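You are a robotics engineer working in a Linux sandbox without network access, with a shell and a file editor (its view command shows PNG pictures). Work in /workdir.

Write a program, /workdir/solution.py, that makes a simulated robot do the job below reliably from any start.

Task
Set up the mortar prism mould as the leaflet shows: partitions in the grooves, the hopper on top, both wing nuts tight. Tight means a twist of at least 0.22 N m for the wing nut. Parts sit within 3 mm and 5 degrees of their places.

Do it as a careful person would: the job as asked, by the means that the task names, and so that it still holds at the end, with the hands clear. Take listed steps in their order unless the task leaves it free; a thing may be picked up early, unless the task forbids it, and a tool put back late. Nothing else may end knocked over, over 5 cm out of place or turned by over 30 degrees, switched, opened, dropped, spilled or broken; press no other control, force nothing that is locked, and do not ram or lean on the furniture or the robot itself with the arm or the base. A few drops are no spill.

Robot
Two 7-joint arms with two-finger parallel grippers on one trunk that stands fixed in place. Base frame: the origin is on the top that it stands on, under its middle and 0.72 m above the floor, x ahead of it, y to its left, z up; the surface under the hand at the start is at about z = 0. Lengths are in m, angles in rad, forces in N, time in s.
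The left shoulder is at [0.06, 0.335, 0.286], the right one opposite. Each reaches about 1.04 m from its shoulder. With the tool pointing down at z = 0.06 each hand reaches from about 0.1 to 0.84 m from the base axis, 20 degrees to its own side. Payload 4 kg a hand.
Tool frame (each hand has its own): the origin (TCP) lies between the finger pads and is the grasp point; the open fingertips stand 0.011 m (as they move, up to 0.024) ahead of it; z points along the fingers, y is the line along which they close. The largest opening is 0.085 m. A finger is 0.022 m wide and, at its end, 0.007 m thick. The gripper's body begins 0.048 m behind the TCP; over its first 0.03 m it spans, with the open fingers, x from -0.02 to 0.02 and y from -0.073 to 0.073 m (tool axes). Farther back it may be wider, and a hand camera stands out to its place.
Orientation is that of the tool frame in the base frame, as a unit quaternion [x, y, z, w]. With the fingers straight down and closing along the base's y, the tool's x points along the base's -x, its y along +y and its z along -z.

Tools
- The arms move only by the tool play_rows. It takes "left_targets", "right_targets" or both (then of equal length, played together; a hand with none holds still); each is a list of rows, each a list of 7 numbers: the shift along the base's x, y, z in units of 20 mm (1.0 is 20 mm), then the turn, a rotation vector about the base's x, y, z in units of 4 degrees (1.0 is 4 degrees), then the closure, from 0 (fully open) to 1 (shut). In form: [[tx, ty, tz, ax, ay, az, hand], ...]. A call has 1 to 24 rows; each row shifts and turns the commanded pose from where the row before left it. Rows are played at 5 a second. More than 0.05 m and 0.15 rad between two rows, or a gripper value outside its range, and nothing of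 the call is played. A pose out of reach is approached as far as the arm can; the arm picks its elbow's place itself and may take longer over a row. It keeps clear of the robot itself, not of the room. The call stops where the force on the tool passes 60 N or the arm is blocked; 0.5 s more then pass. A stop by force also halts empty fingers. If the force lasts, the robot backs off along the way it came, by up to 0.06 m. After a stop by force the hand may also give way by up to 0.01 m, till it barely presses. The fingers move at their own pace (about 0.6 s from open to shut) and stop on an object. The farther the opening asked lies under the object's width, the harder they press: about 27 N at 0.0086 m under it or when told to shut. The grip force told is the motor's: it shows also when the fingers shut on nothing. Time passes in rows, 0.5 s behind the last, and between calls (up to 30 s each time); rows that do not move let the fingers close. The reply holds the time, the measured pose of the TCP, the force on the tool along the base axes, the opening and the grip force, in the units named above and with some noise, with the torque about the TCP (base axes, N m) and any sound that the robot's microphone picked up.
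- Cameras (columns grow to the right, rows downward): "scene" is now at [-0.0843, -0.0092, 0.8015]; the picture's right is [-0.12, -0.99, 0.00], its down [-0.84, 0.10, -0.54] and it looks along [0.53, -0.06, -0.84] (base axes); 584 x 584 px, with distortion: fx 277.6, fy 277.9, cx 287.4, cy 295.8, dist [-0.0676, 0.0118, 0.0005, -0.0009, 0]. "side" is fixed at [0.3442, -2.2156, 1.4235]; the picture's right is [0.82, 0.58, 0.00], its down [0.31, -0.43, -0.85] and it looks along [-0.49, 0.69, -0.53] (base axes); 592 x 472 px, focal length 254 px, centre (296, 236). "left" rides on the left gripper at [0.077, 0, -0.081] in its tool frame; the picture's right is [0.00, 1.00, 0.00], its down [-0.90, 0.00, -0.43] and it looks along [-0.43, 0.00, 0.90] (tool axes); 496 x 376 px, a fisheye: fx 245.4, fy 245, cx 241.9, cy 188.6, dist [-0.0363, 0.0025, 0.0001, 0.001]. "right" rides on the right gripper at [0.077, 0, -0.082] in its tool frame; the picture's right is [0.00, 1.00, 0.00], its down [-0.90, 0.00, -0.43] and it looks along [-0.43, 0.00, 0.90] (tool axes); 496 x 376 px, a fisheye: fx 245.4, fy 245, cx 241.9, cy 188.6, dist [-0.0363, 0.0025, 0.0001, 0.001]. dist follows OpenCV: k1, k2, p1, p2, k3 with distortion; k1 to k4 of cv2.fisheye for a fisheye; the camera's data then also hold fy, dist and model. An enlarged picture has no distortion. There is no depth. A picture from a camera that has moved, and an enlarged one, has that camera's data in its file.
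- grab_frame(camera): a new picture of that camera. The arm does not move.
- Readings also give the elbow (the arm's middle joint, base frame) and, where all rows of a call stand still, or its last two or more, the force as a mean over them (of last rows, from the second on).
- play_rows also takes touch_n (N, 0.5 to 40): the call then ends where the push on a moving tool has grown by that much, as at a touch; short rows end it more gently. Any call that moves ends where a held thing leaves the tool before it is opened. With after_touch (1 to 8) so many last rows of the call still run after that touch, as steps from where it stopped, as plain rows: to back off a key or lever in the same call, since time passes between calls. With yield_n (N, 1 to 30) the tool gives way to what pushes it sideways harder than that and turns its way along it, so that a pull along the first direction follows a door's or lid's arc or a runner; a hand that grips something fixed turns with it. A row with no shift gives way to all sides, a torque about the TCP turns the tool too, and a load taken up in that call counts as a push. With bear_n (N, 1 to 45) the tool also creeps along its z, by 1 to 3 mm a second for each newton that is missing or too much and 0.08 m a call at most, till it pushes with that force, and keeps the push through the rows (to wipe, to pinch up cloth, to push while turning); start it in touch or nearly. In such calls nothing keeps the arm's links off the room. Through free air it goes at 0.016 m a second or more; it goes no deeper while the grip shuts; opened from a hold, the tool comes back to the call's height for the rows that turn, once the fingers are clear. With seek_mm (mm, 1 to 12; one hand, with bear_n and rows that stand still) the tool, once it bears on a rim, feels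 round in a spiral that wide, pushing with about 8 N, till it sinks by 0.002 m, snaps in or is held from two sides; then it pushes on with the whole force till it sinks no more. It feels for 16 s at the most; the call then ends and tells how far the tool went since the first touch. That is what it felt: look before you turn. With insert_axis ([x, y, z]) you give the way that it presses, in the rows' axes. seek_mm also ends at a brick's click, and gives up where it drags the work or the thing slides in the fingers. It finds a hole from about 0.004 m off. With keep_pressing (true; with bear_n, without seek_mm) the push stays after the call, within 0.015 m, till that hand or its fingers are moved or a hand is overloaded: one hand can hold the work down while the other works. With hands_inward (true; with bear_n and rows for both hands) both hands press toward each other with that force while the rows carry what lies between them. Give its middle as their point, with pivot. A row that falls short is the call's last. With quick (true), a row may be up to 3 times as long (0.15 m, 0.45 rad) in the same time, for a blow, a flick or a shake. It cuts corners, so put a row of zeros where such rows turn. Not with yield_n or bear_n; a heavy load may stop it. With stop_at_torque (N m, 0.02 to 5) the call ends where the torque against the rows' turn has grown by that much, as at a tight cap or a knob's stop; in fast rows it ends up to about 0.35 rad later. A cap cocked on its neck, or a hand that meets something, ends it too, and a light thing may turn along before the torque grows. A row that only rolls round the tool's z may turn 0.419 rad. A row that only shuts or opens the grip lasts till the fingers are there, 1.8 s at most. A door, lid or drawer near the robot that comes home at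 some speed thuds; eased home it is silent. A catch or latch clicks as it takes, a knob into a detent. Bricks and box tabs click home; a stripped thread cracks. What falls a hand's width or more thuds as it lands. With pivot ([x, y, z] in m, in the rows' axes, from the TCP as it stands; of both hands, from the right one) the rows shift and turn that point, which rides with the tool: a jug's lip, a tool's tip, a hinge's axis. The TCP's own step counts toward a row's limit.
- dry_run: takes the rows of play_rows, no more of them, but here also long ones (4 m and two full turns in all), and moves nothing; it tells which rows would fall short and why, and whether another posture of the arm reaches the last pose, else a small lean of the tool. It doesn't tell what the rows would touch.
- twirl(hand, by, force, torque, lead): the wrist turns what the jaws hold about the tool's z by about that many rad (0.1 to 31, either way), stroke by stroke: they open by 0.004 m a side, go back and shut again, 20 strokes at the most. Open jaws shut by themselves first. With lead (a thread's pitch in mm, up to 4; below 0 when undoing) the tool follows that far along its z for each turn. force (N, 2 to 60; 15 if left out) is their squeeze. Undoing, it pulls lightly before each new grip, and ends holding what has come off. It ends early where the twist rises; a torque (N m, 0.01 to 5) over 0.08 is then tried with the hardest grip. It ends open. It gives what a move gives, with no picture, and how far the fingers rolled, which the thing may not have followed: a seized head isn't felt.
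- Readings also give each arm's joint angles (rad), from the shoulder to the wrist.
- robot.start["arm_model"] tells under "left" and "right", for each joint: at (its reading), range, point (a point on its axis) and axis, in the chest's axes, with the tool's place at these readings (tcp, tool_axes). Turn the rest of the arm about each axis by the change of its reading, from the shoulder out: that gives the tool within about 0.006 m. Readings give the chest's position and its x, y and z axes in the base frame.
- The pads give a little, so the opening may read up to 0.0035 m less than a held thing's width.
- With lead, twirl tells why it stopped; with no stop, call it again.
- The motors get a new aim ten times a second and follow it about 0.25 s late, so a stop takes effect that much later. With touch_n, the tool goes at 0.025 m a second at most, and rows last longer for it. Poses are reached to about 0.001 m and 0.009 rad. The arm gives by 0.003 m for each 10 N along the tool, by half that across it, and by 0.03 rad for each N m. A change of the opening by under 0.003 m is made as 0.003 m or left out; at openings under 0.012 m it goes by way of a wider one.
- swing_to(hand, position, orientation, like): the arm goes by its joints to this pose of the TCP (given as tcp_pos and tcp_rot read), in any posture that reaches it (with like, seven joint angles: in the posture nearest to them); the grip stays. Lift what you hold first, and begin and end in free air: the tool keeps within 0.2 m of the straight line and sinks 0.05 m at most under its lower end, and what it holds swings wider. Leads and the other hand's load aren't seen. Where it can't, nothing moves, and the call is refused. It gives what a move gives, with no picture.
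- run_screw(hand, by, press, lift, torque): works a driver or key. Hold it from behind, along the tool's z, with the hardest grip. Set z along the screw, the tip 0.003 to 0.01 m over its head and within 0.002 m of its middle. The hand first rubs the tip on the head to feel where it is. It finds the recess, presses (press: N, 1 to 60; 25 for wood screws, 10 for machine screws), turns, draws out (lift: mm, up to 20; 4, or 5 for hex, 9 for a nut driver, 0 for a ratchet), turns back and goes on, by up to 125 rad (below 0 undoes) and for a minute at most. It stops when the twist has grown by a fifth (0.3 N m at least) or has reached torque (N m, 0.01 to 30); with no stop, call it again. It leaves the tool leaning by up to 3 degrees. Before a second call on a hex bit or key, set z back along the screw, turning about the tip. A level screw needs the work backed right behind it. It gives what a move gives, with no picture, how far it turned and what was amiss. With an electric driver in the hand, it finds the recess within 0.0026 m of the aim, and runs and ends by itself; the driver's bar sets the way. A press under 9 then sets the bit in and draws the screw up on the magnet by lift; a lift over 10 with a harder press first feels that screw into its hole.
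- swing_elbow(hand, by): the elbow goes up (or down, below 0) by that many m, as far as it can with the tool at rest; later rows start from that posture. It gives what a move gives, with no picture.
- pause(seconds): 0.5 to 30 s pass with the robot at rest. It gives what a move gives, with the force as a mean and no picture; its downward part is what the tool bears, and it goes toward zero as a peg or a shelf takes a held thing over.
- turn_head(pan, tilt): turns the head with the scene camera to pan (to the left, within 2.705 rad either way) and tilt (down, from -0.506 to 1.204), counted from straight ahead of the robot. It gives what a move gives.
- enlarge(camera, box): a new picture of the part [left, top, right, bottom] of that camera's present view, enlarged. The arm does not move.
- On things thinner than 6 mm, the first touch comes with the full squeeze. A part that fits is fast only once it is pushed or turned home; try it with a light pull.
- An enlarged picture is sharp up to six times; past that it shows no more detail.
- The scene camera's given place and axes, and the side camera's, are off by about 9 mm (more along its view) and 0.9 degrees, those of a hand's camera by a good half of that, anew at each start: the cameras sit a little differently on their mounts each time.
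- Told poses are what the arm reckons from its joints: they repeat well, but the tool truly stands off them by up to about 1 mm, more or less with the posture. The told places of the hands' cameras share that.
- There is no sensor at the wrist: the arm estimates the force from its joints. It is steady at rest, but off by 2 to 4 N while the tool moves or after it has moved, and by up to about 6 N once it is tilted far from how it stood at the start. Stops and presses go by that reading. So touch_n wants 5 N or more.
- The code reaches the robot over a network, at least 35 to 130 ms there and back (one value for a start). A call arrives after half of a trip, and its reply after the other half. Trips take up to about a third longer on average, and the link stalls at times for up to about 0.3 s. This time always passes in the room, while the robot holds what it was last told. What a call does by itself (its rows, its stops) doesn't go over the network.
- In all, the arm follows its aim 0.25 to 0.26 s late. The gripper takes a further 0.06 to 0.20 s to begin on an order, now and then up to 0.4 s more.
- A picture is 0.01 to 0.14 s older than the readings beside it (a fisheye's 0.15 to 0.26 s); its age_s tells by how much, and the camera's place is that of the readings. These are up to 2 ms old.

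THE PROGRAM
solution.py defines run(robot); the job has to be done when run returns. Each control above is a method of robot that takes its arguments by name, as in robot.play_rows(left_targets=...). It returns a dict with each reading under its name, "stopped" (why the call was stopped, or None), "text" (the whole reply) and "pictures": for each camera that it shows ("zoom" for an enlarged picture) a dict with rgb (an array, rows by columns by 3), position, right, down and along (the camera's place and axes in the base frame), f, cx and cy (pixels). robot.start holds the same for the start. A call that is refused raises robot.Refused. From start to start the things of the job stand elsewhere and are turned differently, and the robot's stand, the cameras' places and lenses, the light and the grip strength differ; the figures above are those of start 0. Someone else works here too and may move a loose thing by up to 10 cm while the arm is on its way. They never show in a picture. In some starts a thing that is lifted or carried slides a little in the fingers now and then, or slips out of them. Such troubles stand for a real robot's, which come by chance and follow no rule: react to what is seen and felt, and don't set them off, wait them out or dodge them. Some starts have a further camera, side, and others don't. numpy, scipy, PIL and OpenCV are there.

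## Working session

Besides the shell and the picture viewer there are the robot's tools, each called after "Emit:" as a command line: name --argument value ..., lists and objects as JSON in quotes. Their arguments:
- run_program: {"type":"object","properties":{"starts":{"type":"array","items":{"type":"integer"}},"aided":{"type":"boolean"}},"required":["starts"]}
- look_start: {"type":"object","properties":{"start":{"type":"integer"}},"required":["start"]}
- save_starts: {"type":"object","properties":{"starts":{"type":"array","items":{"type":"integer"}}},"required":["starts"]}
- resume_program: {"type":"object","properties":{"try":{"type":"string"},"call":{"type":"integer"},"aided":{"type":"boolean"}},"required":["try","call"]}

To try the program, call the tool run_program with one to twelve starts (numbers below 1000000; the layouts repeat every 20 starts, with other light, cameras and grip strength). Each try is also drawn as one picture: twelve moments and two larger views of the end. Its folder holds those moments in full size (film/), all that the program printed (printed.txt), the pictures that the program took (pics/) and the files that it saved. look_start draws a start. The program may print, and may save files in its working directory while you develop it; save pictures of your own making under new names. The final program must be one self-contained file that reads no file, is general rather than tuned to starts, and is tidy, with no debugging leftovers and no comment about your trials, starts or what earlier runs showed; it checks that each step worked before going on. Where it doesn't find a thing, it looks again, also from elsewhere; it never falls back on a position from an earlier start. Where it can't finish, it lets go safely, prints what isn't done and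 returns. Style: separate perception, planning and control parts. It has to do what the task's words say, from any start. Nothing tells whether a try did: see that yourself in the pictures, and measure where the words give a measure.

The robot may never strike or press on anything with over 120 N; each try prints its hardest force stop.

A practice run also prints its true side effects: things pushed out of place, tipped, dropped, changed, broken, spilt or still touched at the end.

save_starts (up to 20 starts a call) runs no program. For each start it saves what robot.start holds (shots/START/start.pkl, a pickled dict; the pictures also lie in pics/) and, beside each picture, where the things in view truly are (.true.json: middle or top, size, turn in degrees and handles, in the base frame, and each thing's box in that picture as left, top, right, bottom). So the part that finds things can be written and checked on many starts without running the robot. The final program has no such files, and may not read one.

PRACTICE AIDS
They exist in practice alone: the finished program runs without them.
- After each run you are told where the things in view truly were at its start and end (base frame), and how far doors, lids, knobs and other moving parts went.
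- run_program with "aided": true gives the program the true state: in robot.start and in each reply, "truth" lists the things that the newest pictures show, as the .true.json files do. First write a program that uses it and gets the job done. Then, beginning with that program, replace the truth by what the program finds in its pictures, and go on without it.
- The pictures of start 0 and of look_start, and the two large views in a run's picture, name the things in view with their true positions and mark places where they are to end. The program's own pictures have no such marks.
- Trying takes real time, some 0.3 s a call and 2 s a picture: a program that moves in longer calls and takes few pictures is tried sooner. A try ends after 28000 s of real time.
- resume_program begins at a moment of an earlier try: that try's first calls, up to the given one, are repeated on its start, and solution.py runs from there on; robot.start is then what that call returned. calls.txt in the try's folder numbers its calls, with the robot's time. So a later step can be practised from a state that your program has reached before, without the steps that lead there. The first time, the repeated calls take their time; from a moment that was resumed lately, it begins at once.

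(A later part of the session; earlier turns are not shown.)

```bash
cd /workdir/dev; cat src/s_plan.py
```

```text
# ======================================================================
# Planning: picking and placing
# ======================================================================

APPROACH = 0.065
AMPLE_GAP, LEAST_GAP = 5 * MM, 1.5 * MM
CLUTTER_HEIGHT = 0.035
STROKE, NARROW_COST = np.pi, 4
MOST_LEAN, OFFER_TILT, HANDS_APART = 58 * DEG, 45 * DEG, 8 * MM


def backed(tool, by=APPROACH):
    return tool @ shift(0, 0, -by)


def lifted(T, by=APPROACH):
    return moved(T, by * Z)


def stroke(tool):
    """The poses through which the tool turns a nut, with some to spare."""
    return [tool @ turn(Z, share * STROKE) for share in (0.55, 1.1)]


class Stance:
    """A tool pose at which to close or open the jaws, the opening that leaves the most room, and the way out."""

    def __init__(self, tool, opening, way, cost=0.0):
        self.tool, self.opening, self.way, self.cost = tool, opening, way, cost


def roll_cost(roll):
    return 3 * abs(roll) + 12 * roll ** 2


def find_stance(solids, part, grip, roll, way):
    """The stance for a grip on a part at that pose, reached along `way`; None if the hand has no room."""
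    tool = part @ grip.rolled(roll)
    shut = gripper_spheres(grip.width)
    if tool[2, 2] > -0.6 or (carried(shut, [tool])[0, :, 2] - shut.radii).min() < 1.2 * MM:
        return None
    least = body_gap(solids, shut, [tool]).min()
    if least < LEAST_GAP:
        return None
    poses = [way(tool, by) for by in (0, 0.012, 0.03, APPROACH)]
    width, options = grip.width * np.cos(roll) + grip.bite * abs(np.sin(roll)), []
    for play in (0.008, 0.005, 0.0035, 0.0025):
        opening = round(width + 2 * play, 3)
        gap = body_gap(solids, gripper_spheres(opening), poses).min()
        options.append((min(gap, least, 0.8 * play, AMPLE_GAP), opening))
        if gap > 0.8 * play:
            break
    gap, opening = max(options)
    return Stance(tool, opening, way, roll_cost(roll) + 4 * (1 - gap / AMPLE_GAP)) if gap >= LEAST_GAP else None


class Transfer:
    """One arm takes a thing in a grip, and sets it into a slot or lays it down as `result`.

    With no place, it hands the thing over. With no grip, it pushes the thing from the pick to the place.
    """

    def __init__(self, arm, thing, grip, pick, place, cost):
        self.arm, self.thing, self.grip, self.pick, self.place, self.cost = arm, thing, grip, pick, place, cost
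        self.slot, self.result = None, None


def fallen_plate(thing):
    return thing.kind in THICKNESS and thing.rest.name != "upright"


def cheapest(plans):
    return min((plan for plan in plans if plan), key=lambda plan: plan.cost, default=None)


class Planner:
    """Plans the next move of a part, for any of the given arms."""

    def __init__(self, scene, arms):
        self.scene, self.arms, self.narrow = scene, arms, False
        x, y, z = arms[0].kinematics.shoulder
        self.robot = TRUNK + union(cylinder(x, side * y, 0.05, 0, z + 0.06) for side in (-1, 1))

    def able(self, arm, thing, poses):
        """Whether the arm can lead its tool through the poses while the other arm is parked."""
        solids = BENCH + self.scene.obstacles(thing)
        router = Router(arm.kinematics, solids, arm.other.parked_body, gripper_spheres(0.03))
        if self.narrow:
            router.narrow()
        return len(router.postures(poses[0], poses[1:])) > 0

    def near(self, place, without):
        solids = self.scene.obstacles(without) + self.robot
        return solids.only(solids.gaps(place[None])[:, 0] < 0.3)

    def picks(self, solids, thing, grip):
        for S in symmetries(thing.kind, flips=True):
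            lean = tilt_of(thing.pose @ S @ grip.tool @ DOWN) if grip.across else tilt_of(thing.pose @ S)
            if thing.kind in THICKNESS and lean > MOST_LEAN:
                continue
            for roll in grip.rolls[:None if thing.rest.name == "upright" else 7]:
                stance = find_stance(solids, thing.pose @ S, grip, roll, backed)
                if stance:
                    yield stance
                    if stance.cost < roll_cost(roll) + 0.5 and not self.narrow:
                        break

    def strain(self, arm, pick, place, turning=False):
        """The cost of reaching far, of turning the wrist far or near to its limit, and of doing again what went wrong."""
        shoulder = arm.kinematics.shoulder
        rolls = [wrap(yaw_of(T) - np.arctan2(*(T[:2, 3] - shoulder[:2])[::-1])) for T in (pick, place)]
        reach = sum(np.linalg.norm(T[:2, 3] - shoulder[:2]) for T in (pick, place))
        at_hand = distance(backed(pick), arm.pose) < 0.03 and angle_between(pick, arm.pose) < 0.2
        wrist = 0.15 * abs(rolls[0] - rolls[1]) + 0.1 * sum(np.abs(rolls)) + turning * abs(wrap(rolls[1] - STROKE / 2))
        failed = sum((plan.arm is arm) + 2 * (angle_between(plan.pick.tool, pick) < 0.15)
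                     for plan in self.scene.failures if distance(plan.pick.tool, pick) < 0.03)
        return 2 * reach + distance(pick, place) + wrist + failed - 0.5 * at_hand

    def placing(self, solids, goal, grip):
        """The stance for setting a part down at the goal, or None."""
        if grip.tipped is None:
            return find_stance(solids, goal, grip, 0, lifted)
        tool, opening = goal @ grip.tipped @ grip.tool, grip.width + (5 * MM if grip.across else 0.012)
        hand, poses = gripper_spheres(opening), [tool, backed(tool, 0.02), backed(tool), lifted(tool, 0.02)]
        centres = apply(tool, hand.centres)
        low = centres[centres[:, 2] - hand.radii < CLUTTER_HEIGHT]
        if body_gap(solids, hand, poses).min() < AMPLE_GAP or self.scene.bare_round(low) < 0.015:
            return None
        return Stance(tool, opening, backed)

    def transfer(self, thing, grips, goals, depth=0.0, turning=False):
        """The cheapest way to bring a thing to one of the goals and to turn it there, or None."""
        at_pick, at_place = self.near(thing.place, thing), self.near(goals[0][:3, 3], thing)

        @functools.cache
        def can_pick(arm, pick):
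            return self.able(arm, thing, [backed(pick.tool), pick.tool, lifted(pick.tool)])

        @functools.cache
        def can_place(arm, place):
            then = stroke(place.tool) if turning else [place.way(place.tool)]
            return self.able(arm, thing, [lifted(place.tool, APPROACH + depth), place.tool, *then])

        best = None
        for grip in sorted(grips, key=lambda grip: grip.cost):
            if best and best.cost < grip.cost + 1.2:
                break
            places = [place for place in (self.placing(at_place, goal, grip) for goal in goals) if place]
            plans = [Transfer(arm, thing, grip, pick, place,
                              grip.cost + pick.cost + place.cost + self.strain(arm, pick.tool, place.tool, turning))
                     for pick in (self.picks(at_pick, thing, grip) if places else ())
                     for place in places for arm in self.arms]
            plans = sorted((plan for plan in plans if not best or plan.cost < best.cost), key=lambda plan: plan.cost)
            best = next((p for p in plans if can_pick(p.arm, p.pick) and can_place(p.arm, p.place)), best)
        return best

    def into_slot(self, thing):
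        """The transfer of a thing into a vacant slot, or None."""
        kind, plans = thing.kind, []
        if thing.rest.name != "upright" and kind is not HOPPER:
            return None
        for slot in self.scene.vacant(kind)[:1 if kind is PARTITION else 2]:
            turns = [turn(Z, yaw) for yaw in np.arange(8) * np.pi / 4] if kind is NUT else symmetries(kind)
            goals = [self.scene.seat(slot) @ S for S in turns]
            plans.append(self.transfer(thing, grips_for(kind), goals, slot.depth, kind is NUT))
            if plans[-1]:
                plans[-1].slot = slot
        return cheapest(plans)

    @staticmethod
    def carrying(thing):
        """The grips in which a thing can be carried to a resting place."""
        return (tipping_grips if thing.kind in SMALL_PARTS and thing.rest.name != "upright" else grips_for)(thing.kind)

    def graspable(self, thing, worst=np.inf):
        solids = self.near(thing.place, thing)
        return any(pick.cost + grip.cost < worst and self.able(arm, thing, [backed(pick.tool), pick.tool])
                   for grip in self.carrying(thing) for pick in self.picks(solids, thing, grip) for arm in self.arms)

    def resting_places(self, thing, rest):
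        """The thing as it could rest on the bare bench or base plate; handy places first."""
        scene, solids = self.scene, self.scene.obstacles(thing)
        seats = np.array([scene.seat(slot)[:3, 3] for slot in scene.vacant(thing.kind)[:1] if thing.kind is not PARTITION]
                         or [scene.base.place])
        spots, room = scene.spots[scene.elbow_room > 0.045], scene.elbow_room[scene.elbow_room > 0.045]
        way = np.linalg.norm(spots - seats[0], axis=1) + 0.5 * np.linalg.norm(spots - thing.place, axis=1)
        reach = {arm: np.linalg.norm((spots - arm.kinematics.shoulder)[:, :2], axis=1) for arm in (self.arms[0], self.arms[0].other)}
        cramped = sum(np.maximum(0.24 - away, 0) for away in reach.values()) + np.maximum(0.2 - spots[:, 0], 0)
        far = np.maximum(np.min([reach[arm] for arm in self.arms], axis=0) - 0.65, 0)
        spots = spots[np.argsort(way + 3 * (cramped + far) - 4 * np.minimum(room, 0.08))]
        gap = 0.045 if thing.kind in SMALL_PARTS else 0.025
        tried = []
        for spot in [scene.base.place] * (thing.kind is END_PLATE) + list(spots):
            if not within_reach(spot) or any(np.linalg.norm(spot - other) < 0.04 for other in tried):
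                continue
            tried.append(spot)
            ground = ground_at(scene.base, spot)
            standing_out = solids.only(solids.corners()[..., 2].max(axis=1) > ground + MM)
            for yaw in yaw_of(thing.frame) + np.array([0, 1, -1, 2, -2, 3, -3, 4]) * np.pi / 4:
                there = Thing(thing.kind, rest, flat_pose(*spot[:2], ground + rest.lowest, yaw), 1.0, ground)
                if standing_out.gaps(there.points).min() > gap and (ground or scene.bare_round(there.points) > 0.025):
                    yield there
            if len(tried) > 60:
                return

    def staging(self, thing, helpers):
        """A transfer to a resting place from which the helpers can set the thing into its slot, or None."""
        turns = symmetries(thing.kind) if thing.kind is SLEEVE else [np.eye(4)]
        for there in self.resting_places(thing, thing.kind.rests[0]) if self.graspable(thing) else ():
            plan = self.transfer(thing, self.carrying(thing), [there.pose @ S for S in turns])
            sequel = plan and Planner(self.scene.supposing(thing, there).when_due(thing.kind), helpers).into_slot(there)
            if sequel:
                plan.result, plan.cost = there, plan.cost + sequel.cost
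                return plan
        return None

    def putting_away(self, arm, thing, grip):
        """The transfers that lay a thing, as the arm holds it, in a resting place."""
        flat = grip.across and thing.kind in THICKNESS
        for there in self.resting_places(thing, thing.rest if isinstance(grip, Pinch) else thing.kind.rests[flat]):
            if flat and (there.pose @ grip.tool)[2, 2] > 0:
                there = askew(thing.kind, there.pose @ HALF_TURN)
            place = self.placing(self.near(there.place, thing), there.pose, grip)
            if place and self.able(arm, thing, [lifted(place.tool), place.tool, place.way(place.tool)]):
                plan = Transfer(arm, thing, grip, None, place, place.cost)
                plan.result = there
                yield plan

    def freeing(self, thing):
        """A transfer that fetches a small part out of a tight place, or None."""
        taking = self.taking(thing, pinches(thing.kind))
        if not taking:
            return None
        held = askew(thing.kind, taking.pick.tool @ inverse(taking.grip.tool))
        plan = next(Planner(self.scene.supposing(thing, None), [taking.arm]).putting_away(taking.arm, held, taking.grip), None)
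        if plan:
            plan.thing, plan.pick, plan.cost = thing, taking.pick, taking.cost
        return plan

    def pushing(self, thing, heading, length):
        """The move in which the shut fingers push a thing that far along the x of a level frame, or None."""
        solids, hand, by = self.near(thing.place, thing), gripper_spheres(0), length * heading[:3, 0]
        rear = apply(inverse(heading), thing.points)[:, 0].min()
        floor = max(thing.points[:, 2].min(), 0) + 2.5 * MM
        leans = [(0, 0), *itertools.product((20, 35, 45), range(0, 360, 45))]
        for (lean, bearing), spin in itertools.product(leans, np.arange(4) * np.pi / 2):
            slant = turn(turn(Z, bearing * DEG)[:3, 0], lean * DEG)
            tool = heading @ shift(rear - 0.016) @ slant @ DOWN @ turn(Z, spin) @ shift(0, 0, -tip_ahead(0))
            tool = lifted(tool, floor - (apply(tool, hand.centres)[:, 2] - hand.radii).min())
            start, end = (Stance(T, 0, backed) for T in (tool, moved(tool, by + 0.008 * unit(by))))
            way_in, way_on = through([backed(tool), tool], 0.015), through([tool, end.tool, backed(end.tool)], 0.015)
            if body_gap(solids + thing.solids, hand, way_in).min() > 2 * MM < body_gap(solids, hand, way_on).min():
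                plans = [Transfer(arm, thing, None, start, end, 10 * length + lean / 30 + self.strain(arm, tool, end.tool))
                         for arm in self.arms if self.able(arm, thing, [backed(tool), tool, end.tool])]
                if plans:
                    return cheapest(plans)
        return None

    def shoving(self, thing):
        """The move that pushes a thing along the bench to where it can be taken, or None."""
        kind, solids, plans = thing.kind, self.near(thing.place, thing), []
        rest = kind.rests[1] if fallen_plate(thing) else thing.rest
        for yaw, length in itertools.product(np.arange(4) * np.pi / 2, (0.04, 0.08, 0.13)):
            heading = flat_pose(*thing.place, yaw_of(thing.frame) + yaw)
            there = Thing(kind, rest, moved(flat_pose(*thing.place, yaw_of(thing.frame)), length * heading[:3, 0]))
            if thing.points[:, 2].min() > 0.02 or overlap(there, solids) or not within_reach(there.place):
                continue
            then = Planner(self.scene.supposing(thing, there), self.arms)
            sequel = then.taking(there, edge_grips(kind) if fallen_plate(thing) else self.carrying(there))
            plan = sequel and self.pushing(thing, heading, length)
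            if plan:
                plan.cost += sequel.cost / 2
                plans.append(plan)
        return cheapest(plans)

    def tightening(self, slot):
        """The transfer that takes a nut on its stud and only turns it, or None."""
        scene = copy.copy(self.scene)
        scene.steps = [[other for other in step if other is not slot] for step in scene.steps]
        solids = Planner(scene, self.arms).near(slot.thing.place, None)
        grip = grips_for(NUT)[0]
        nut = standing(NUT, flat_pose(*self.scene.seat(slot)[:2, 3], SLEEVE_TOP + MM, yaw_of(slot.thing.pose)))
        plans = [Transfer(arm, nut, grip, pick, pick, self.strain(arm, pick.tool, pick.tool, True))
                 for pick in self.picks(solids, nut, grip) for arm in self.arms]
        for plan in plans:
            plan.slot = slot
        return cheapest(p for p in plans if self.able(p.arm, None, [backed(p.pick.tool), p.pick.tool, *stroke(p.pick.tool)]))

    def taking(self, thing, grips):
        """The cheapest transfer that only takes a thing, or None."""
        solids, best = self.near(thing.place, thing), None
        for grip in sorted(grips, key=lambda grip: grip.cost):
            if best and best.cost < grip.cost + 3:
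                break
            plans = [Transfer(arm, thing, grip, pick, None, grip.cost + pick.cost / 2 + self.strain(arm, pick.tool, pick.tool))
                     for pick in self.picks(solids, thing, grip) for arm in self.arms]
            best = cheapest([best] + [p for p in plans if (not best or p.cost < best.cost)
                                      and self.able(p.arm, thing, [backed(p.pick.tool), p.pick.tool, lifted(p.pick.tool)])])
        return best

    def loosenings(self, thing):
        """The transfers that take a plate by an end; first by the one that juts out over the bare bench."""
        if thing.kind not in THICKNESS or thing.place[2] > PLATE_HEIGHT + RACK_HEIGHT:
            return []
        plans = [self.taking(thing, [grip for grip in end_grips(thing.kind) if grip.contact[0, 3] * side > 0]) for side in (-1, 1)]
        return sorted(filter(None, plans), key=lambda plan: plan.cost - 600 * self.scene.bareness(plan.pick.tool[:3, 3]))

    def taking_over(self, giver, tool, links):
        """The other arm's transfer for the plate that the giver holds out, with its tool and links there; or None."""
        taker, kind, solids = giver.other, giver.held.kind, BENCH + self.scene.obstacles()
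        part, opening = tool @ giver.held.in_tool, round(THICKNESS[kind] + 0.018, 3)
        hand = gripper_spheres(opening) + gripper_spheres(THICKNESS[kind])
        jaws = (gripper_spheres(PLATE_HEIGHT) + gripper_spheres(PLATE_HEIGHT + 0.012)).at(tool)
        router = Router(taker.kinematics, solids, links, gripper_spheres(opening))
        for grip in sorted(taking_grips(kind), key=lambda grip: grip.cost):
            for S in symmetries(PARTITION, flips=True):
                T = part @ S @ grip.tool
                if (T[2, 2] < -0.4 and sphere_gap(carried(hand, [T, backed(T, 0.03)]), hand.radii, jaws.centres, jaws.radii).min()
                        > HANDS_APART and len(router.postures(backed(T), [T]))):
                    if kind is END_PLATE and S[1, 1] < 0:
                        grip = Grip(HALF_TURN @ grip.contact, grip.bite, grip.width)
                    return Transfer(taker, standing(kind, T @ inverse(grip.tool)), grip, Stance(T, opening, backed), None, grip.cost)
        return None

    def offers(self, giver):
        """Tool poses at which the giver can hold out its plate, aslant, so that the other arm can take it by its faces."""
        side, (x, y, _) = np.sign(giver.kinematics.shoulder[1]), self.scene.base.place
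        router = Router(giver.kinematics, BENCH + self.scene.obstacles(), Spheres([-X], 0), giver.hand())
        for aside, height, ahead, yaw in itertools.product((0.22, -0.22, 0), (0.14, 0.19), (0.03, 0.1), (0, np.pi)):
            part = shift(x + ahead, y + aside, height) @ turn(X, -side * OFFER_TILT) @ DOWN @ turn(Z, yaw)
            roll = np.arcsin(giver.held.in_tool[2, 2]) * np.sign(giver.held.in_tool[1, 2])
            tool = part @ turn(X, roll / 2)
            postures = router.postures(tool, [backed(tool)]) if router.hand_gap([tool])[0] > 0.03 else ()
            if len(postures):
                centres, radii, _ = link_spheres(giver.kinematics, postures[:1])
                if self.taking_over(giver, tool, Spheres(centres[0], radii)):
                    yield tool

    def next_move(self, things, helpers, early=False):
        """The cheapest move for one of the things: into a slot unless it is `early`, to a resting place, or to the other hand.

        Each way of moving comes with the least that it can cost, and with a surcharge for the moves that must follow it.
        """
        ways = [(0, 0, self.into_slot, [] if early else things),
                (4.5, 0.5, lambda thing: self.staging(thing, helpers), things),
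                (7, 5, lambda thing: self.taking(thing, edge_grips(thing.kind)), list(filter(fallen_plate, things))),
                (8, 6.5, self.freeing, [thing for thing in things if thing.kind in SMALL_PARTS]),
                (14, 11, self.shoving, [] if early else things)]
        best = None
        for self.narrow, (least, surcharge, way, suited) in itertools.product((False, True), ways):
            for thing in suited:
                plan = way(thing) if not best or best.cost > least + NARROW_COST * self.narrow + 2 else None
                if plan:
                    plan.cost += surcharge + NARROW_COST * self.narrow
                best = cheapest([best, plan])
        return best
```

```bash
cd /workdir/dev; cat src/q_route.py src/d_parts.py
```

```text
JOINT_MARGIN = 0.12
LINK_CLEARANCE, TRAVEL_CLEARANCE, NARROW = 0.015, 0.012, 0.4
TRUNK = box(-0.16, 0.05, -0.05, 0.05, 0, 0.9)


def least_gap(solids, centres, radii):
    """For each row of sphere centres, the least distance of its spheres to the solids."""
    middle = (centres.min(axis=1) + centres.max(axis=1)) / 2
    extent = (np.linalg.norm(centres - middle[:, None], axis=2) + radii).max(axis=1)
    near = solids.gaps(middle) < extent + 0.05
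    least = np.full(len(centres), 0.05)
    for i in np.flatnonzero(near.any(axis=1)):
        rows = near[i]
        gaps = solids.only([i]).gaps(centres[rows].reshape(-1, 3)).reshape(rows.sum(), -1) - radii
        least[rows] = np.minimum(least[rows], gaps.min(axis=1))
    return least


def carried(body, poses):
    """The body's sphere centres at each of the poses."""
    poses = np.asarray(poses)
    return body.centres @ poses[:, :3, :3].transpose(0, 2, 1) + poses[:, None, :3, 3]


def body_gap(solids, body, poses):
    return least_gap(solids, carried(body, poses), body.radii)


def sphere_gap(centres, radii, others, other_radii):
    between = np.linalg.norm(centres[:, :, None] - others[..., None, :, :], axis=3)
    return (between - radii[:, None] - other_radii).min(axis=(1, 2))


def link_spheres(kinematics, q):
    """Sphere centres along upper arm, forearm and wrist for rows of joint angles, and their radii."""
    tools, points, _ = kinematics.forward(q)
    shoulder, elbow, wrist, flange = points[:, 1], points[:, 3], points[:, 5], points[:, 6]
    chain = [shoulder + s * (elbow - shoulder) for s in np.linspace(0.3, 1, 7)]
    chain += [elbow + s * (wrist - elbow) for s in np.linspace(0.2, 1, 7)]
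    chain += [wrist + s * (flange - wrist) for s in np.linspace(0.3, 0.95, 4)]
    radii = [0.052] * 5 + [0.06, 0.072, 0.058] + [0.05] * 5 + [0.058] + [0.048] * 4
    return np.stack(chain, axis=1), np.array(radii), tools


def straight(A, B, extra_turn=0.0, step=0.04, turn_step=0.13):
    """Tool poses from A to B; the roll about the tool's z is changed by extra_turn."""
    axis = np.cross(A[:3, 2], B[:3, 2])
    lean = unit(axis) * np.arctan2(np.linalg.norm(axis), A[:3, 2] @ B[:3, 2])
    rest = (Rotation.from_rotvec(lean).as_matrix() @ A[:3, :3]).T @ B[:3, :3]
    roll = np.arctan2(rest[1, 0], rest[0, 0]) + extra_turn
    if distance(A, B) < 1e-4 and np.linalg.norm(lean) < 1e-3:
        turn_step *= 2.5
    n = int(np.ceil(max(distance(A, B) / step, np.hypot(roll, np.linalg.norm(lean)) / turn_step, 1e-3)))
    shares = np.arange(1, n + 1)[:, None] / n
    poses = np.tile(np.eye(4), (n, 1, 1))
    poses[:, :3, 3] = A[:3, 3] + shares * (B[:3, 3] - A[:3, 3])
    poses[:, :3, :3] = (Rotation.from_rotvec(shares * lean).as_matrix() @ A[:3, :3]
                        @ Rotation.from_rotvec(shares * roll * Z).as_matrix())
    return list(poses)


def through(poses, step=0.04):
    return [T for A, B in zip(poses, poses[1:]) for T in straight(A, B, step=step)]


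class Route:
    """Tool poses to follow, with swings by the joints (each to a pose and a posture) between two stretches."""

    def __init__(self, before, swings=(), after=()):
        self.before, self.swings, self.after = list(before), list(swings), list(after)

    def __len__(self):
        return len(self.before) + len(self.after) + 20 * len(self.swings)


def raised(T, height, x=None, y=None):
    return pose([T[0, 3] if x is None else x, T[1, 3] if y is None else y, max(T[2, 3], height)], T[:3, :3])


class Router:
    """Finds postures and routes for one arm among fixed solids and the other arm."""

    def __init__(self, kinematics, solids, other_arm, body):
        self.kinematics, self.other_arm, self.body = kinematics, other_arm, body
        self.link_room, self.hand_room = LINK_CLEARANCE, TRAVEL_CLEARANCE
        self.refused = []
        x, y, z = kinematics.shoulder
        self.inward = -np.sign(y)
        self.column = cylinder(x, y, 0.05, 0, z + 0.06)
        self.solids = solids + TRUNK + cylinder(x, -y, 0.052, 0, z + 0.06)

    def narrow(self):
        """Make do with less clearance from now on. Returns whether that is a change."""
        ample = self.link_room == LINK_CLEARANCE
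        self.link_room, self.hand_room = NARROW * LINK_CLEARANCE, NARROW * TRAVEL_CLEARANCE
        return ample

    def link_gap(self, q):
        """How far the arm's links are from everything, and the hand from the robot itself."""
        centres, radii, tools = link_spheres(self.kinematics, q)
        hand = carried(Spheres(self.body.centres[::4], self.body.radii[::4]), tools), self.body.radii[::4]
        other = self.other_arm.centres, self.other_arm.radii
        return np.min([least_gap(self.solids, centres, radii),
                       least_gap(self.column, centres[:, 10:], radii[10:]) + 0.01,
                       sphere_gap(centres, radii, *other), sphere_gap(*hand, *other) + 0.008,
                       sphere_gap(*hand, centres[:, :7], radii[:7])], axis=0)

    def hand_gap(self, poses):
        return body_gap(self.solids + self.column, self.body, poses)

    def trace(self, q, poses):
        """The joint angles along tool poses, for each row of q, and whether the arm can follow."""
        trail, able = [], np.ones(len(q), bool)
        floor = np.minimum(JOINT_MARGIN, self.kinematics.margin(q) - 0.01)
        for T in poses:
            before = q
            q, error = self.kinematics.settle(q, T, 2)
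            able &= (error < 0.002) & (self.kinematics.margin(q) > floor) & (np.abs(q - before).max(axis=1) < 0.45)
            trail.append(q)
            if not able.any():
                break
        return np.stack(trail, axis=1), able

    def awkwardness(self, q):
        """Least for an elbow that is high and inward, with shoulder and wrist bent the usual way."""
        elbow = self.kinematics.forward(q)[1][:, 3]
        return -3 * elbow[:, 2] - self.inward * elbow[:, 1] + 0.8 * (q[:, 1] < 0) + 0.8 * (q[:, 5] < 0)

    def postures(self, T, then=()):
        """Clear postures at T from which the tool can go on through `then`, the best first."""
        q = self.kinematics.postures(T, np.linspace(-1.5, 1.5, 21))
        q = q[self.kinematics.margin(q) > JOINT_MARGIN + 0.04]
        if not len(q):
            return q
        trail, able = self.trace(q, [T] + through([T, *then]))
        q, trail = q[able], trail[able]
        if not len(q):
            return q
        ends = trail[:, [0, trail.shape[1] // 2, -1]]
        gap = self.link_gap(ends.reshape(-1, 7)).reshape(len(q), -1).min(axis=1)
        order = np.argsort(self.awkwardness(q) - 20 * gap - 2 * np.minimum(self.kinematics.margin(trail).min(axis=1), 0.6))
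        return q[order[gap[order] > self.link_room + 0.003]]

    def follows(self, q, poses, then=()):
        """The joint angles at the last pose, if the links stay clear all the way and through `then`."""
        trail, able = self.trace(q[None], poses + through([poses[-1], *then]))
        if not able[0]:
            return None
        gaps = self.link_gap(np.vstack([q, trail[0]]))
        return trail[0, len(poses) - 1] if gaps.min() > min(self.link_room, gaps[0] - MM) else None

    def can_swing(self, first, last, clear):
        """Whether a swing between two postures keeps near the straight line, level and clear."""
        if any(np.abs([first, last] - ends)[:, :4].max() < 0.7 for ends in self.refused):
            return False
        swing = np.linspace(first, last, 30)
        tools = self.kinematics.forward(swing)[0]
        stray = tools[:, :3, 3] - np.linspace(tools[0, :3, 3], tools[-1, :3, 3], 30)
        if (np.linalg.norm(stray, axis=1).max() > (0.1 if self.refused else 0.17)
                or tools[:, 2, 3].min() < tools[[0, -1], 2, 3].min() - 0.04
                or tools[:, 2, 2].max() > tools[[0, -1], 2, 2].max() + 0.3):
            return False
        gaps = self.link_gap(swing)
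        return gaps.min() > min(self.link_room, gaps[0] - MM) and clear(tools)

    def easier_posture(self, q, T):
        """A much less awkward posture for the same tool pose, to which the arm can swing; or None."""
        limit = self.awkwardness(q[None])[0] - 0.35
        return next((other for other in self.postures(T)[:8] if self.awkwardness(other[None])[0] < limit
                     and self.can_swing(q, other, lambda tools: self.hand_gap(tools).min() > 2 * TRAVEL_CLEARANCE)), None)

    def swing_chain(self, first, lasts, hubs, clear):
        """A short chain of swings from `first` to one of `lasts`, by way of the hubs; None if none is found."""
        nodes = np.vstack([first, lasts, *hubs])
        apart = np.linalg.norm((nodes[:, None] - nodes) * (1, 1, 1, 1, 0.7, 0.7, 0.3), axis=2)
        left = apart[:, 1:len(lasts) + 1].min(axis=1)
        queue, done = [(0.0, 0.0, [0])], set()
        for _ in range(1500):
            while queue and queue[0][2][-1] in done:
                heapq.heappop(queue)
            if not queue:
                break
            _, cost, chain = heapq.heappop(queue)
            if len(chain) > 1 and not self.can_swing(*nodes[chain[-2:]], clear):
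                continue
            if 0 < chain[-1] <= len(lasts):
                return nodes[chain[1:]]
            done.add(chain[-1])
            for node, step in enumerate(0.5 + apart[chain[-1]] ** 2):
                heapq.heappush(queue, (cost + step + 2 * left[node], cost + step, chain + [node]))
        return None

    def route(self, q, start, goal, then=(), swings=0):
        """A clear route from the present pose to the goal, with no swing, one or several; or None."""
        ends = self.hand_gap([start, goal])
        if ends[1] < 0:
            return None
        limits = np.minimum(ends - MM, self.hand_room)

        def clear(poses):
            away = np.linalg.norm(np.array(poses)[:, None, :3, 3] - [start[:3, 3], goal[:3, 3]], axis=2)
            return (self.hand_gap(poses) > np.minimum((limits + 0.05 * away).min(axis=1), self.hand_room)).all()

        def distinct(poses):
            return poses[:1] + [B for A, B in zip(poses, poses[1:]) if distance(A, B) > MM]

        def legs(A, B):
            lift, drop = raised(start, A[2, 3]), raised(goal, B[2, 3])
            return through(distinct([start, lift, A]), 0.03), through(distinct([B, drop, goal]), 0.03)

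        mid_y = self.kinematics.shoulder[1] + 0.2 * self.inward
        stations = [(start, goal)] + [(raised(start, h), raised(goal, h)) for h in (0.15, 0.2, 0.3)]
        stations += [(raised(start, h, x, y), raised(goal, h, x, y))
                     for h in (0.2, 0.3) for x, y in ((0.36, None), (0.38, mid_y), (0.45, mid_y))]
        for A, B in stations if not swings else ():
            out, back = legs(A, B)
            roll = rotation_between(A, B) @ A[:3, 2]
            for extra in (0.0, -2 * np.pi * np.sign(roll)):
                poses = out + straight(A, B, extra) + back
                if clear(poses) and self.follows(q, poses, then) is not None:
                    return Route(poses)

        arrivals = self.postures(goal, then) if swings else ()
        for A, B in (stations[2:] if swings == 1 else stations[:4]) if len(arrivals) else ():
            out, back = legs(A, B)
            first = self.follows(q, out) if out else q
            if first is None or not clear(out + [B] + back):
                continue
            trail, able = self.trace(arrivals[:12], [goal] + back[::-1] + [B])
            lasts = [last for last in trail[able, -1] if self.follows(last, [B] + back, then) is not None]
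            if not lasts or min(A[2, 3], B[2, 3]) < 0.12:
                continue
            turned = [turn(Z, yaw) @ A for yaw in np.arange(6) * np.pi / 3]
            hubs = [A, B] + [raised(T, 0.28, 0.42, y) for T in turned for y in (mid_y, mid_y + 0.2 * self.inward)]
            chain = self.swing_chain(first, lasts, [self.postures(T)[::3] for T in hubs if swings > 1], clear)
            if chain is not None:
                return Route(out, zip([*self.kinematics.forward(chain)[0][:-1], B], chain), back)
        return None

    def way_out(self, q, start):
        """A short move that takes the hand clear of what it stands close to, or the joints off their limits; or None."""
        def freedom(poses, joints):
            return np.minimum(self.hand_gap(poses) / self.hand_room, 1.5).mean() + min(4 * self.kinematics.margin(joints[None])[0], 2.5)

        best, least = (freedom([start], q) + 0.15, None), min(self.hand_gap([start])[0], self.hand_room)
        for bearing, (out, up) in itertools.product(np.arange(12) * np.pi / 6, ((0.04, 0.02), (0.07, 0.04), (0.05, 0))):
            poses = straight(start, moved(start, turn(Z, bearing)[:3, :3] @ (out, 0, up)), step=0.01)
            joints = self.follows(q, poses) if self.hand_gap(poses).min() > least - 0.2 * MM else None
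            if joints is not None and freedom(poses, joints) > best[0]:
                best = freedom(poses, joints), poses
        return best[1]

    def best_route(self, q, start, goals, then):
        """A route to one of the goals: an early one, by a short way, if possible without a swing."""
        for swings in (0, 1, 2):
            best = None
            for rank, goal in enumerate(goals):
                if best and best[0] < 2 * rank + len(straight(start, goal)):
                    continue
                route = self.route(q, start, goal, then, swings)
                if route and (not best or 2 * rank + len(route) < best[0]):
                    best = 2 * rank + len(route), route
            if best:
                return best[1]
        return None


# ======================================================================
# The parts of the kit
# ======================================================================

BASE_HALF, BASE_TOP = (0.100, 0.145), 0.012
PIN_X, PIN_Y, PIN_TOP = 0.050, 0.087, 0.0263
STUD_Y, STUD_TOP, COLLAR_TOP = 0.128, 0.095, 0.0512
PLATE_HEIGHT = 0.040
END_PLATE_SIZE, PARTITION_SIZE = np.array([(0.180, 0.014, PLATE_HEIGHT), (0.166, 0.010, PLATE_HEIGHT)])
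LEAFLET_LEAN, RACK_HEIGHT = 22 * DEG, 0.015
GROOVES, GROOVE_WIDTH, GROOVE_DEPTH = (-0.075, -0.025, 0.025, 0.075), 0.0114, 0.0036
HOPPER_HEIGHT, EAR_THICKNESS = 0.028, 0.006
SLEEVE_HEIGHT, SLEEVE_RADIUS = 0.026, 0.011
HUB_HEIGHT, HUB_RADIUS, NUT_HEIGHT, NUT_SPAN = 0.013, 0.009, 0.025, 0.042
SLEEVE_TOP = BASE_TOP + PLATE_HEIGHT + EAR_THICKNESS + SLEEVE_HEIGHT
LEDGES = 0.005, BASE_TOP + PLATE_HEIGHT + EAR_THICKNESS, BASE_TOP + PLATE_HEIGHT + HOPPER_HEIGHT
NUT_TRAVEL, PITCH = 7 * MM, 1.25 * MM
WING_THICKNESS = 0.0044
WING = [(0.009, 0.003), (0.0138, 0.0043), (0.021, 0.015), (0.0205, 0.023), (0.0155, 0.025), (0.009, 0.0135)]


def base_shape():
    """The base plate. Origin: on the table under its middle; the studs lie along y."""
    hx, hy = BASE_HALF
    shape = Shape(box(-hx, hx, -hy, hy, 0, BASE_TOP - 0.5 * MM))
    shape.rectangle(-hx + 0.6 * MM, hx - 0.6 * MM, -hy + 0.6 * MM, hy - 0.6 * MM, BASE_TOP, 5 * MM, 0.4)
    for b in (-1, 1):
        y = b * STUD_Y
        shape.solids += cylinder(0, y, 0.008, 0, COLLAR_TOP) + cylinder(0, y, 0.004, 0, STUD_TOP - MM)
        shape.circle(0, y, 0.0031, STUD_TOP, 12)
        shape.circle(0, y, 0.008, COLLAR_TOP, 24)
        shape.shaft(0, y, 0.004, COLLAR_TOP, STUD_TOP, 12)
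        shape.shaft(0, y, 0.008, BASE_TOP, COLLAR_TOP, 6, 0.5)
        for a in (-1, 1):
            shape.solids += cylinder(a * PIN_X, b * PIN_Y, 0.003, 0, PIN_TOP - 2 * MM)
            shape.circle(a * PIN_X, b * PIN_Y, 0.0017, PIN_TOP, 12)
            shape.circle(a * 0.085, b * 0.130, 0.00335, 0.0145, 16)
            shape.hole(a * 0.085, b * 0.130, 0.0016, 0.0145, 8)
    return shape


def end_plate_shape():
    """An end plate. Origin: its middle; x runs along it, z up, and the grooves face +y."""
    hx, hy, hz = END_PLATE_SIZE / 2
    corners = [(-hx, hy), (-hx, -hy), (hx, -hy), (hx, hy)]
    solids = box(-hx, hx, -hy, hy - GROOVE_DEPTH, -hz, hz)
    for x in GROOVES[::-1]:
        a, b = x + GROOVE_WIDTH / 2, x - GROOVE_WIDTH / 2
        solids += box(corners[-1][0], a, 0, hy, -hz, hz)
        corners += [(a, hy), (a, hy - GROOVE_DEPTH), (b, hy - GROOVE_DEPTH), (b, hy)]
    shape = Shape(solids + box(corners[-1][0], -hx, 0, hy, -hz, hz))
    for z in (-hz, hz):
        shape.outline([(x, y, z) for x, y in corners], 2.5 * MM)
        for x in (-PIN_X, PIN_X):
            shape.hole(x, 0, 0.0034, z, 20)
    for x, y in corners:
        shape.line((x, y, -hz), (x, y, hz), 5 * MM, 0.6)
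    return shape


def partition_shape():
    """A partition, with bevelled edges. Origin: its middle; x runs along it, z up."""
    half, bevel = PARTITION_SIZE / 2, MM
    shape = Shape(Solids([np.eye(4)], [half - bevel / 2], [False]))
    for i, a, b in itertools.product(range(3), (-1, 1), (-1, 1)):
        along, u, v = np.roll(np.eye(3), -i, axis=0) * [[1], [a], [b]]
        middle, end = (u + v) * (half - bevel / 2), along * (half - bevel)
        shape.line(middle - end, middle + end, min(end.sum() / 8, 3 * MM), 1.0, unit(u + v), (u - v) * bevel / 2)
    return shape


def hopper_shape():
    """The hopper. Origin: the middle of its underside; the ears lie along x."""
    top, ear = HOPPER_HEIGHT, EAR_THICKNESS
    shape = Shape(union(box(a * 0.080, a * 0.086, -0.076, 0.076, 0, top)
                        + box(-0.086, 0.086, a * 0.070, a * 0.076, 0, top)
                        + box(-0.086, 0.086, a * 0.022, a * 0.028, 0, top)
                        + box(a * 0.086, a * 0.142, -0.014, 0.014, 0, ear) for a in (-1, 1)))
    shape.rectangle(-0.086, 0.086, -0.076, 0.076, top - 0.3 * MM, 5 * MM)
    for y0, y1 in ((-0.070, -0.028), (-0.022, 0.022), (0.028, 0.070)):
        shape.rectangle(0.080, -0.080, y0, y1, top - 0.3 * MM, 5 * MM)
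    for a in (-1, 1):
        for b in (-1, 1):
            shape.line((a * 0.086, b * 0.0138, ear), (a * 0.142, b * 0.0138, ear))
        shape.line((a * 0.1418, -0.014, ear), (a * 0.1418, 0.014, ear))
        shape.hole(a * STUD_Y, 0, 0.005, ear, 20)
    return shape


def sleeve_shape():
    """A sleeve. Origin: its middle; z is its axis."""
    half = SLEEVE_HEIGHT / 2
    shape = Shape(cylinder(0, 0, SLEEVE_RADIUS, -half, half))
    for z in (-half, half):
        shape.circle(0, 0, SLEEVE_RADIUS - 0.1 * MM, z, 40)
        shape.hole(0, 0, 0.0056, z, 20, 0.5)
    shape.shaft(0, 0, SLEEVE_RADIUS, -half, half, 10)
    return shape


def nut_shape():
    """A wing nut. Origin: the middle of its underside; z is its axis, the wings lie along x."""
    wing = (box(-0.0035, 0.0035, -0.0022, 0.0022, -0.0095, 0.0095).at(shift(0.0145, 0, 0.014) @ turn(Y, 0.54))
            + box(0.016, 0.0205, -0.0022, 0.0022, 0.015, 0.023))
    shape = Shape(cylinder(0, 0, HUB_RADIUS, 0, HUB_HEIGHT) + wing + wing.at(turn(Z, np.pi)))
    for z in (0, HUB_HEIGHT):
        shape.circle(0, 0, HUB_RADIUS - 0.25 * MM, z, 32)
        shape.hole(0, 0, 0.0047, z, 20, 0.7)
    shape.shaft(0, 0, HUB_RADIUS, 0, HUB_HEIGHT, 6)
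    for a, y in itertools.product((-1, 1), (-0.0017, 0.0017)):
        for (x0, z0), (x1, z1) in zip(WING, WING[1:]):
            shape.line((a * x0, y, z0), (a * x1, y, z1), 1.5 * MM, 0.7)
    return shape


class Rest:
    """One way in which a part lies on the bench.

    `lay` is the part's pose in a level frame at `height`; the look repeats after the yaw `period`;
    `play` is how far it may be off this way of lying: in height, and in tilt about x and y.
    """

    def __init__(self, name, shape, lay, height, period, play):
        self.name, self.lay, self.height, self.period, self.play = name, lay, height, period, play
        self.shape = Group([(shape, lay)])
        self.lowest = -self.shape.points[:, 2].min()


class Kind:
    """A kind of part: how many there are, its colour, its shape and the ways it can lie."""

    def __init__(self, name, count, colour, shape, rests):
        self.name, self.count, self.colour, self.shape = name, count, colour, shape
        self.rests = [Rest(label, shape, *details) for label, *details in rests]
        self.spheres = covering_spheres(shape.solids, 0.01)


def plate_kind(name, count, shape, size, faces):
    """`faces` are the quarter turns that lay the plate on a face that looks different."""
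    rests = [("upright", np.eye(4), PLATE_HEIGHT / 2 + 3 * MM, len(faces) * np.pi, (5 * MM, 0.02, 0.002))]
    rests += [("flat", turn(X, face * np.pi / 2), size[1] / 2 + MM, np.pi, (4 * MM, 0.08, 0.03)) for face in faces]
    return Kind(name, count, None, shape, rests)


LEVEL = (0.3 * MM, 0.003, 0.003)
ON_SIDE = turn(X, np.pi / 2)
BASE = Kind("base", 1, "red", base_shape(), [("upright", np.eye(4), 0, np.pi, (0.1 * MM, 1e-4, 1e-4))])
END_PLATE = plate_kind("end plate", 2, end_plate_shape(), END_PLATE_SIZE, (1, -1))
PARTITION = plate_kind("partition", 4, partition_shape(), PARTITION_SIZE, (1,))
HOPPER = Kind("hopper", 1, "green", hopper_shape(), [("upright", np.eye(4), 0, np.pi, (2 * MM, 0.02, 0.01))])
SLEEVE = Kind("sleeve", 2, "black", sleeve_shape(), [
    ("upright", np.eye(4), SLEEVE_HEIGHT / 2, 0, LEVEL), ("lying", ON_SIDE, SLEEVE_RADIUS, np.pi, LEVEL)])
NUT = Kind("wing nut", 2, "gold", nut_shape(), [
    ("upright", shift(0, 0, -0.01), 0.01, np.pi, LEVEL),
    *[("lying", turn(Y, roll) @ ON_SIDE @ shift(0, 0, -0.011), HUB_RADIUS, 2 * np.pi, (0.3 * MM, 0.003, 0.15))
      for roll in (0, -0.3, 0.3)],
    ("on its wings", turn(X, 2.09) @ shift(0, 0, -0.011), 0.0088, 2 * np.pi, (0.5 * MM, 0.03, 0.01))])
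THICKNESS = {END_PLATE: END_PLATE_SIZE[1], PARTITION: PARTITION_SIZE[1]}
PARTS, SMALL_PARTS = (END_PLATE, PARTITION, HOPPER, SLEEVE, NUT), (SLEEVE, NUT)
```

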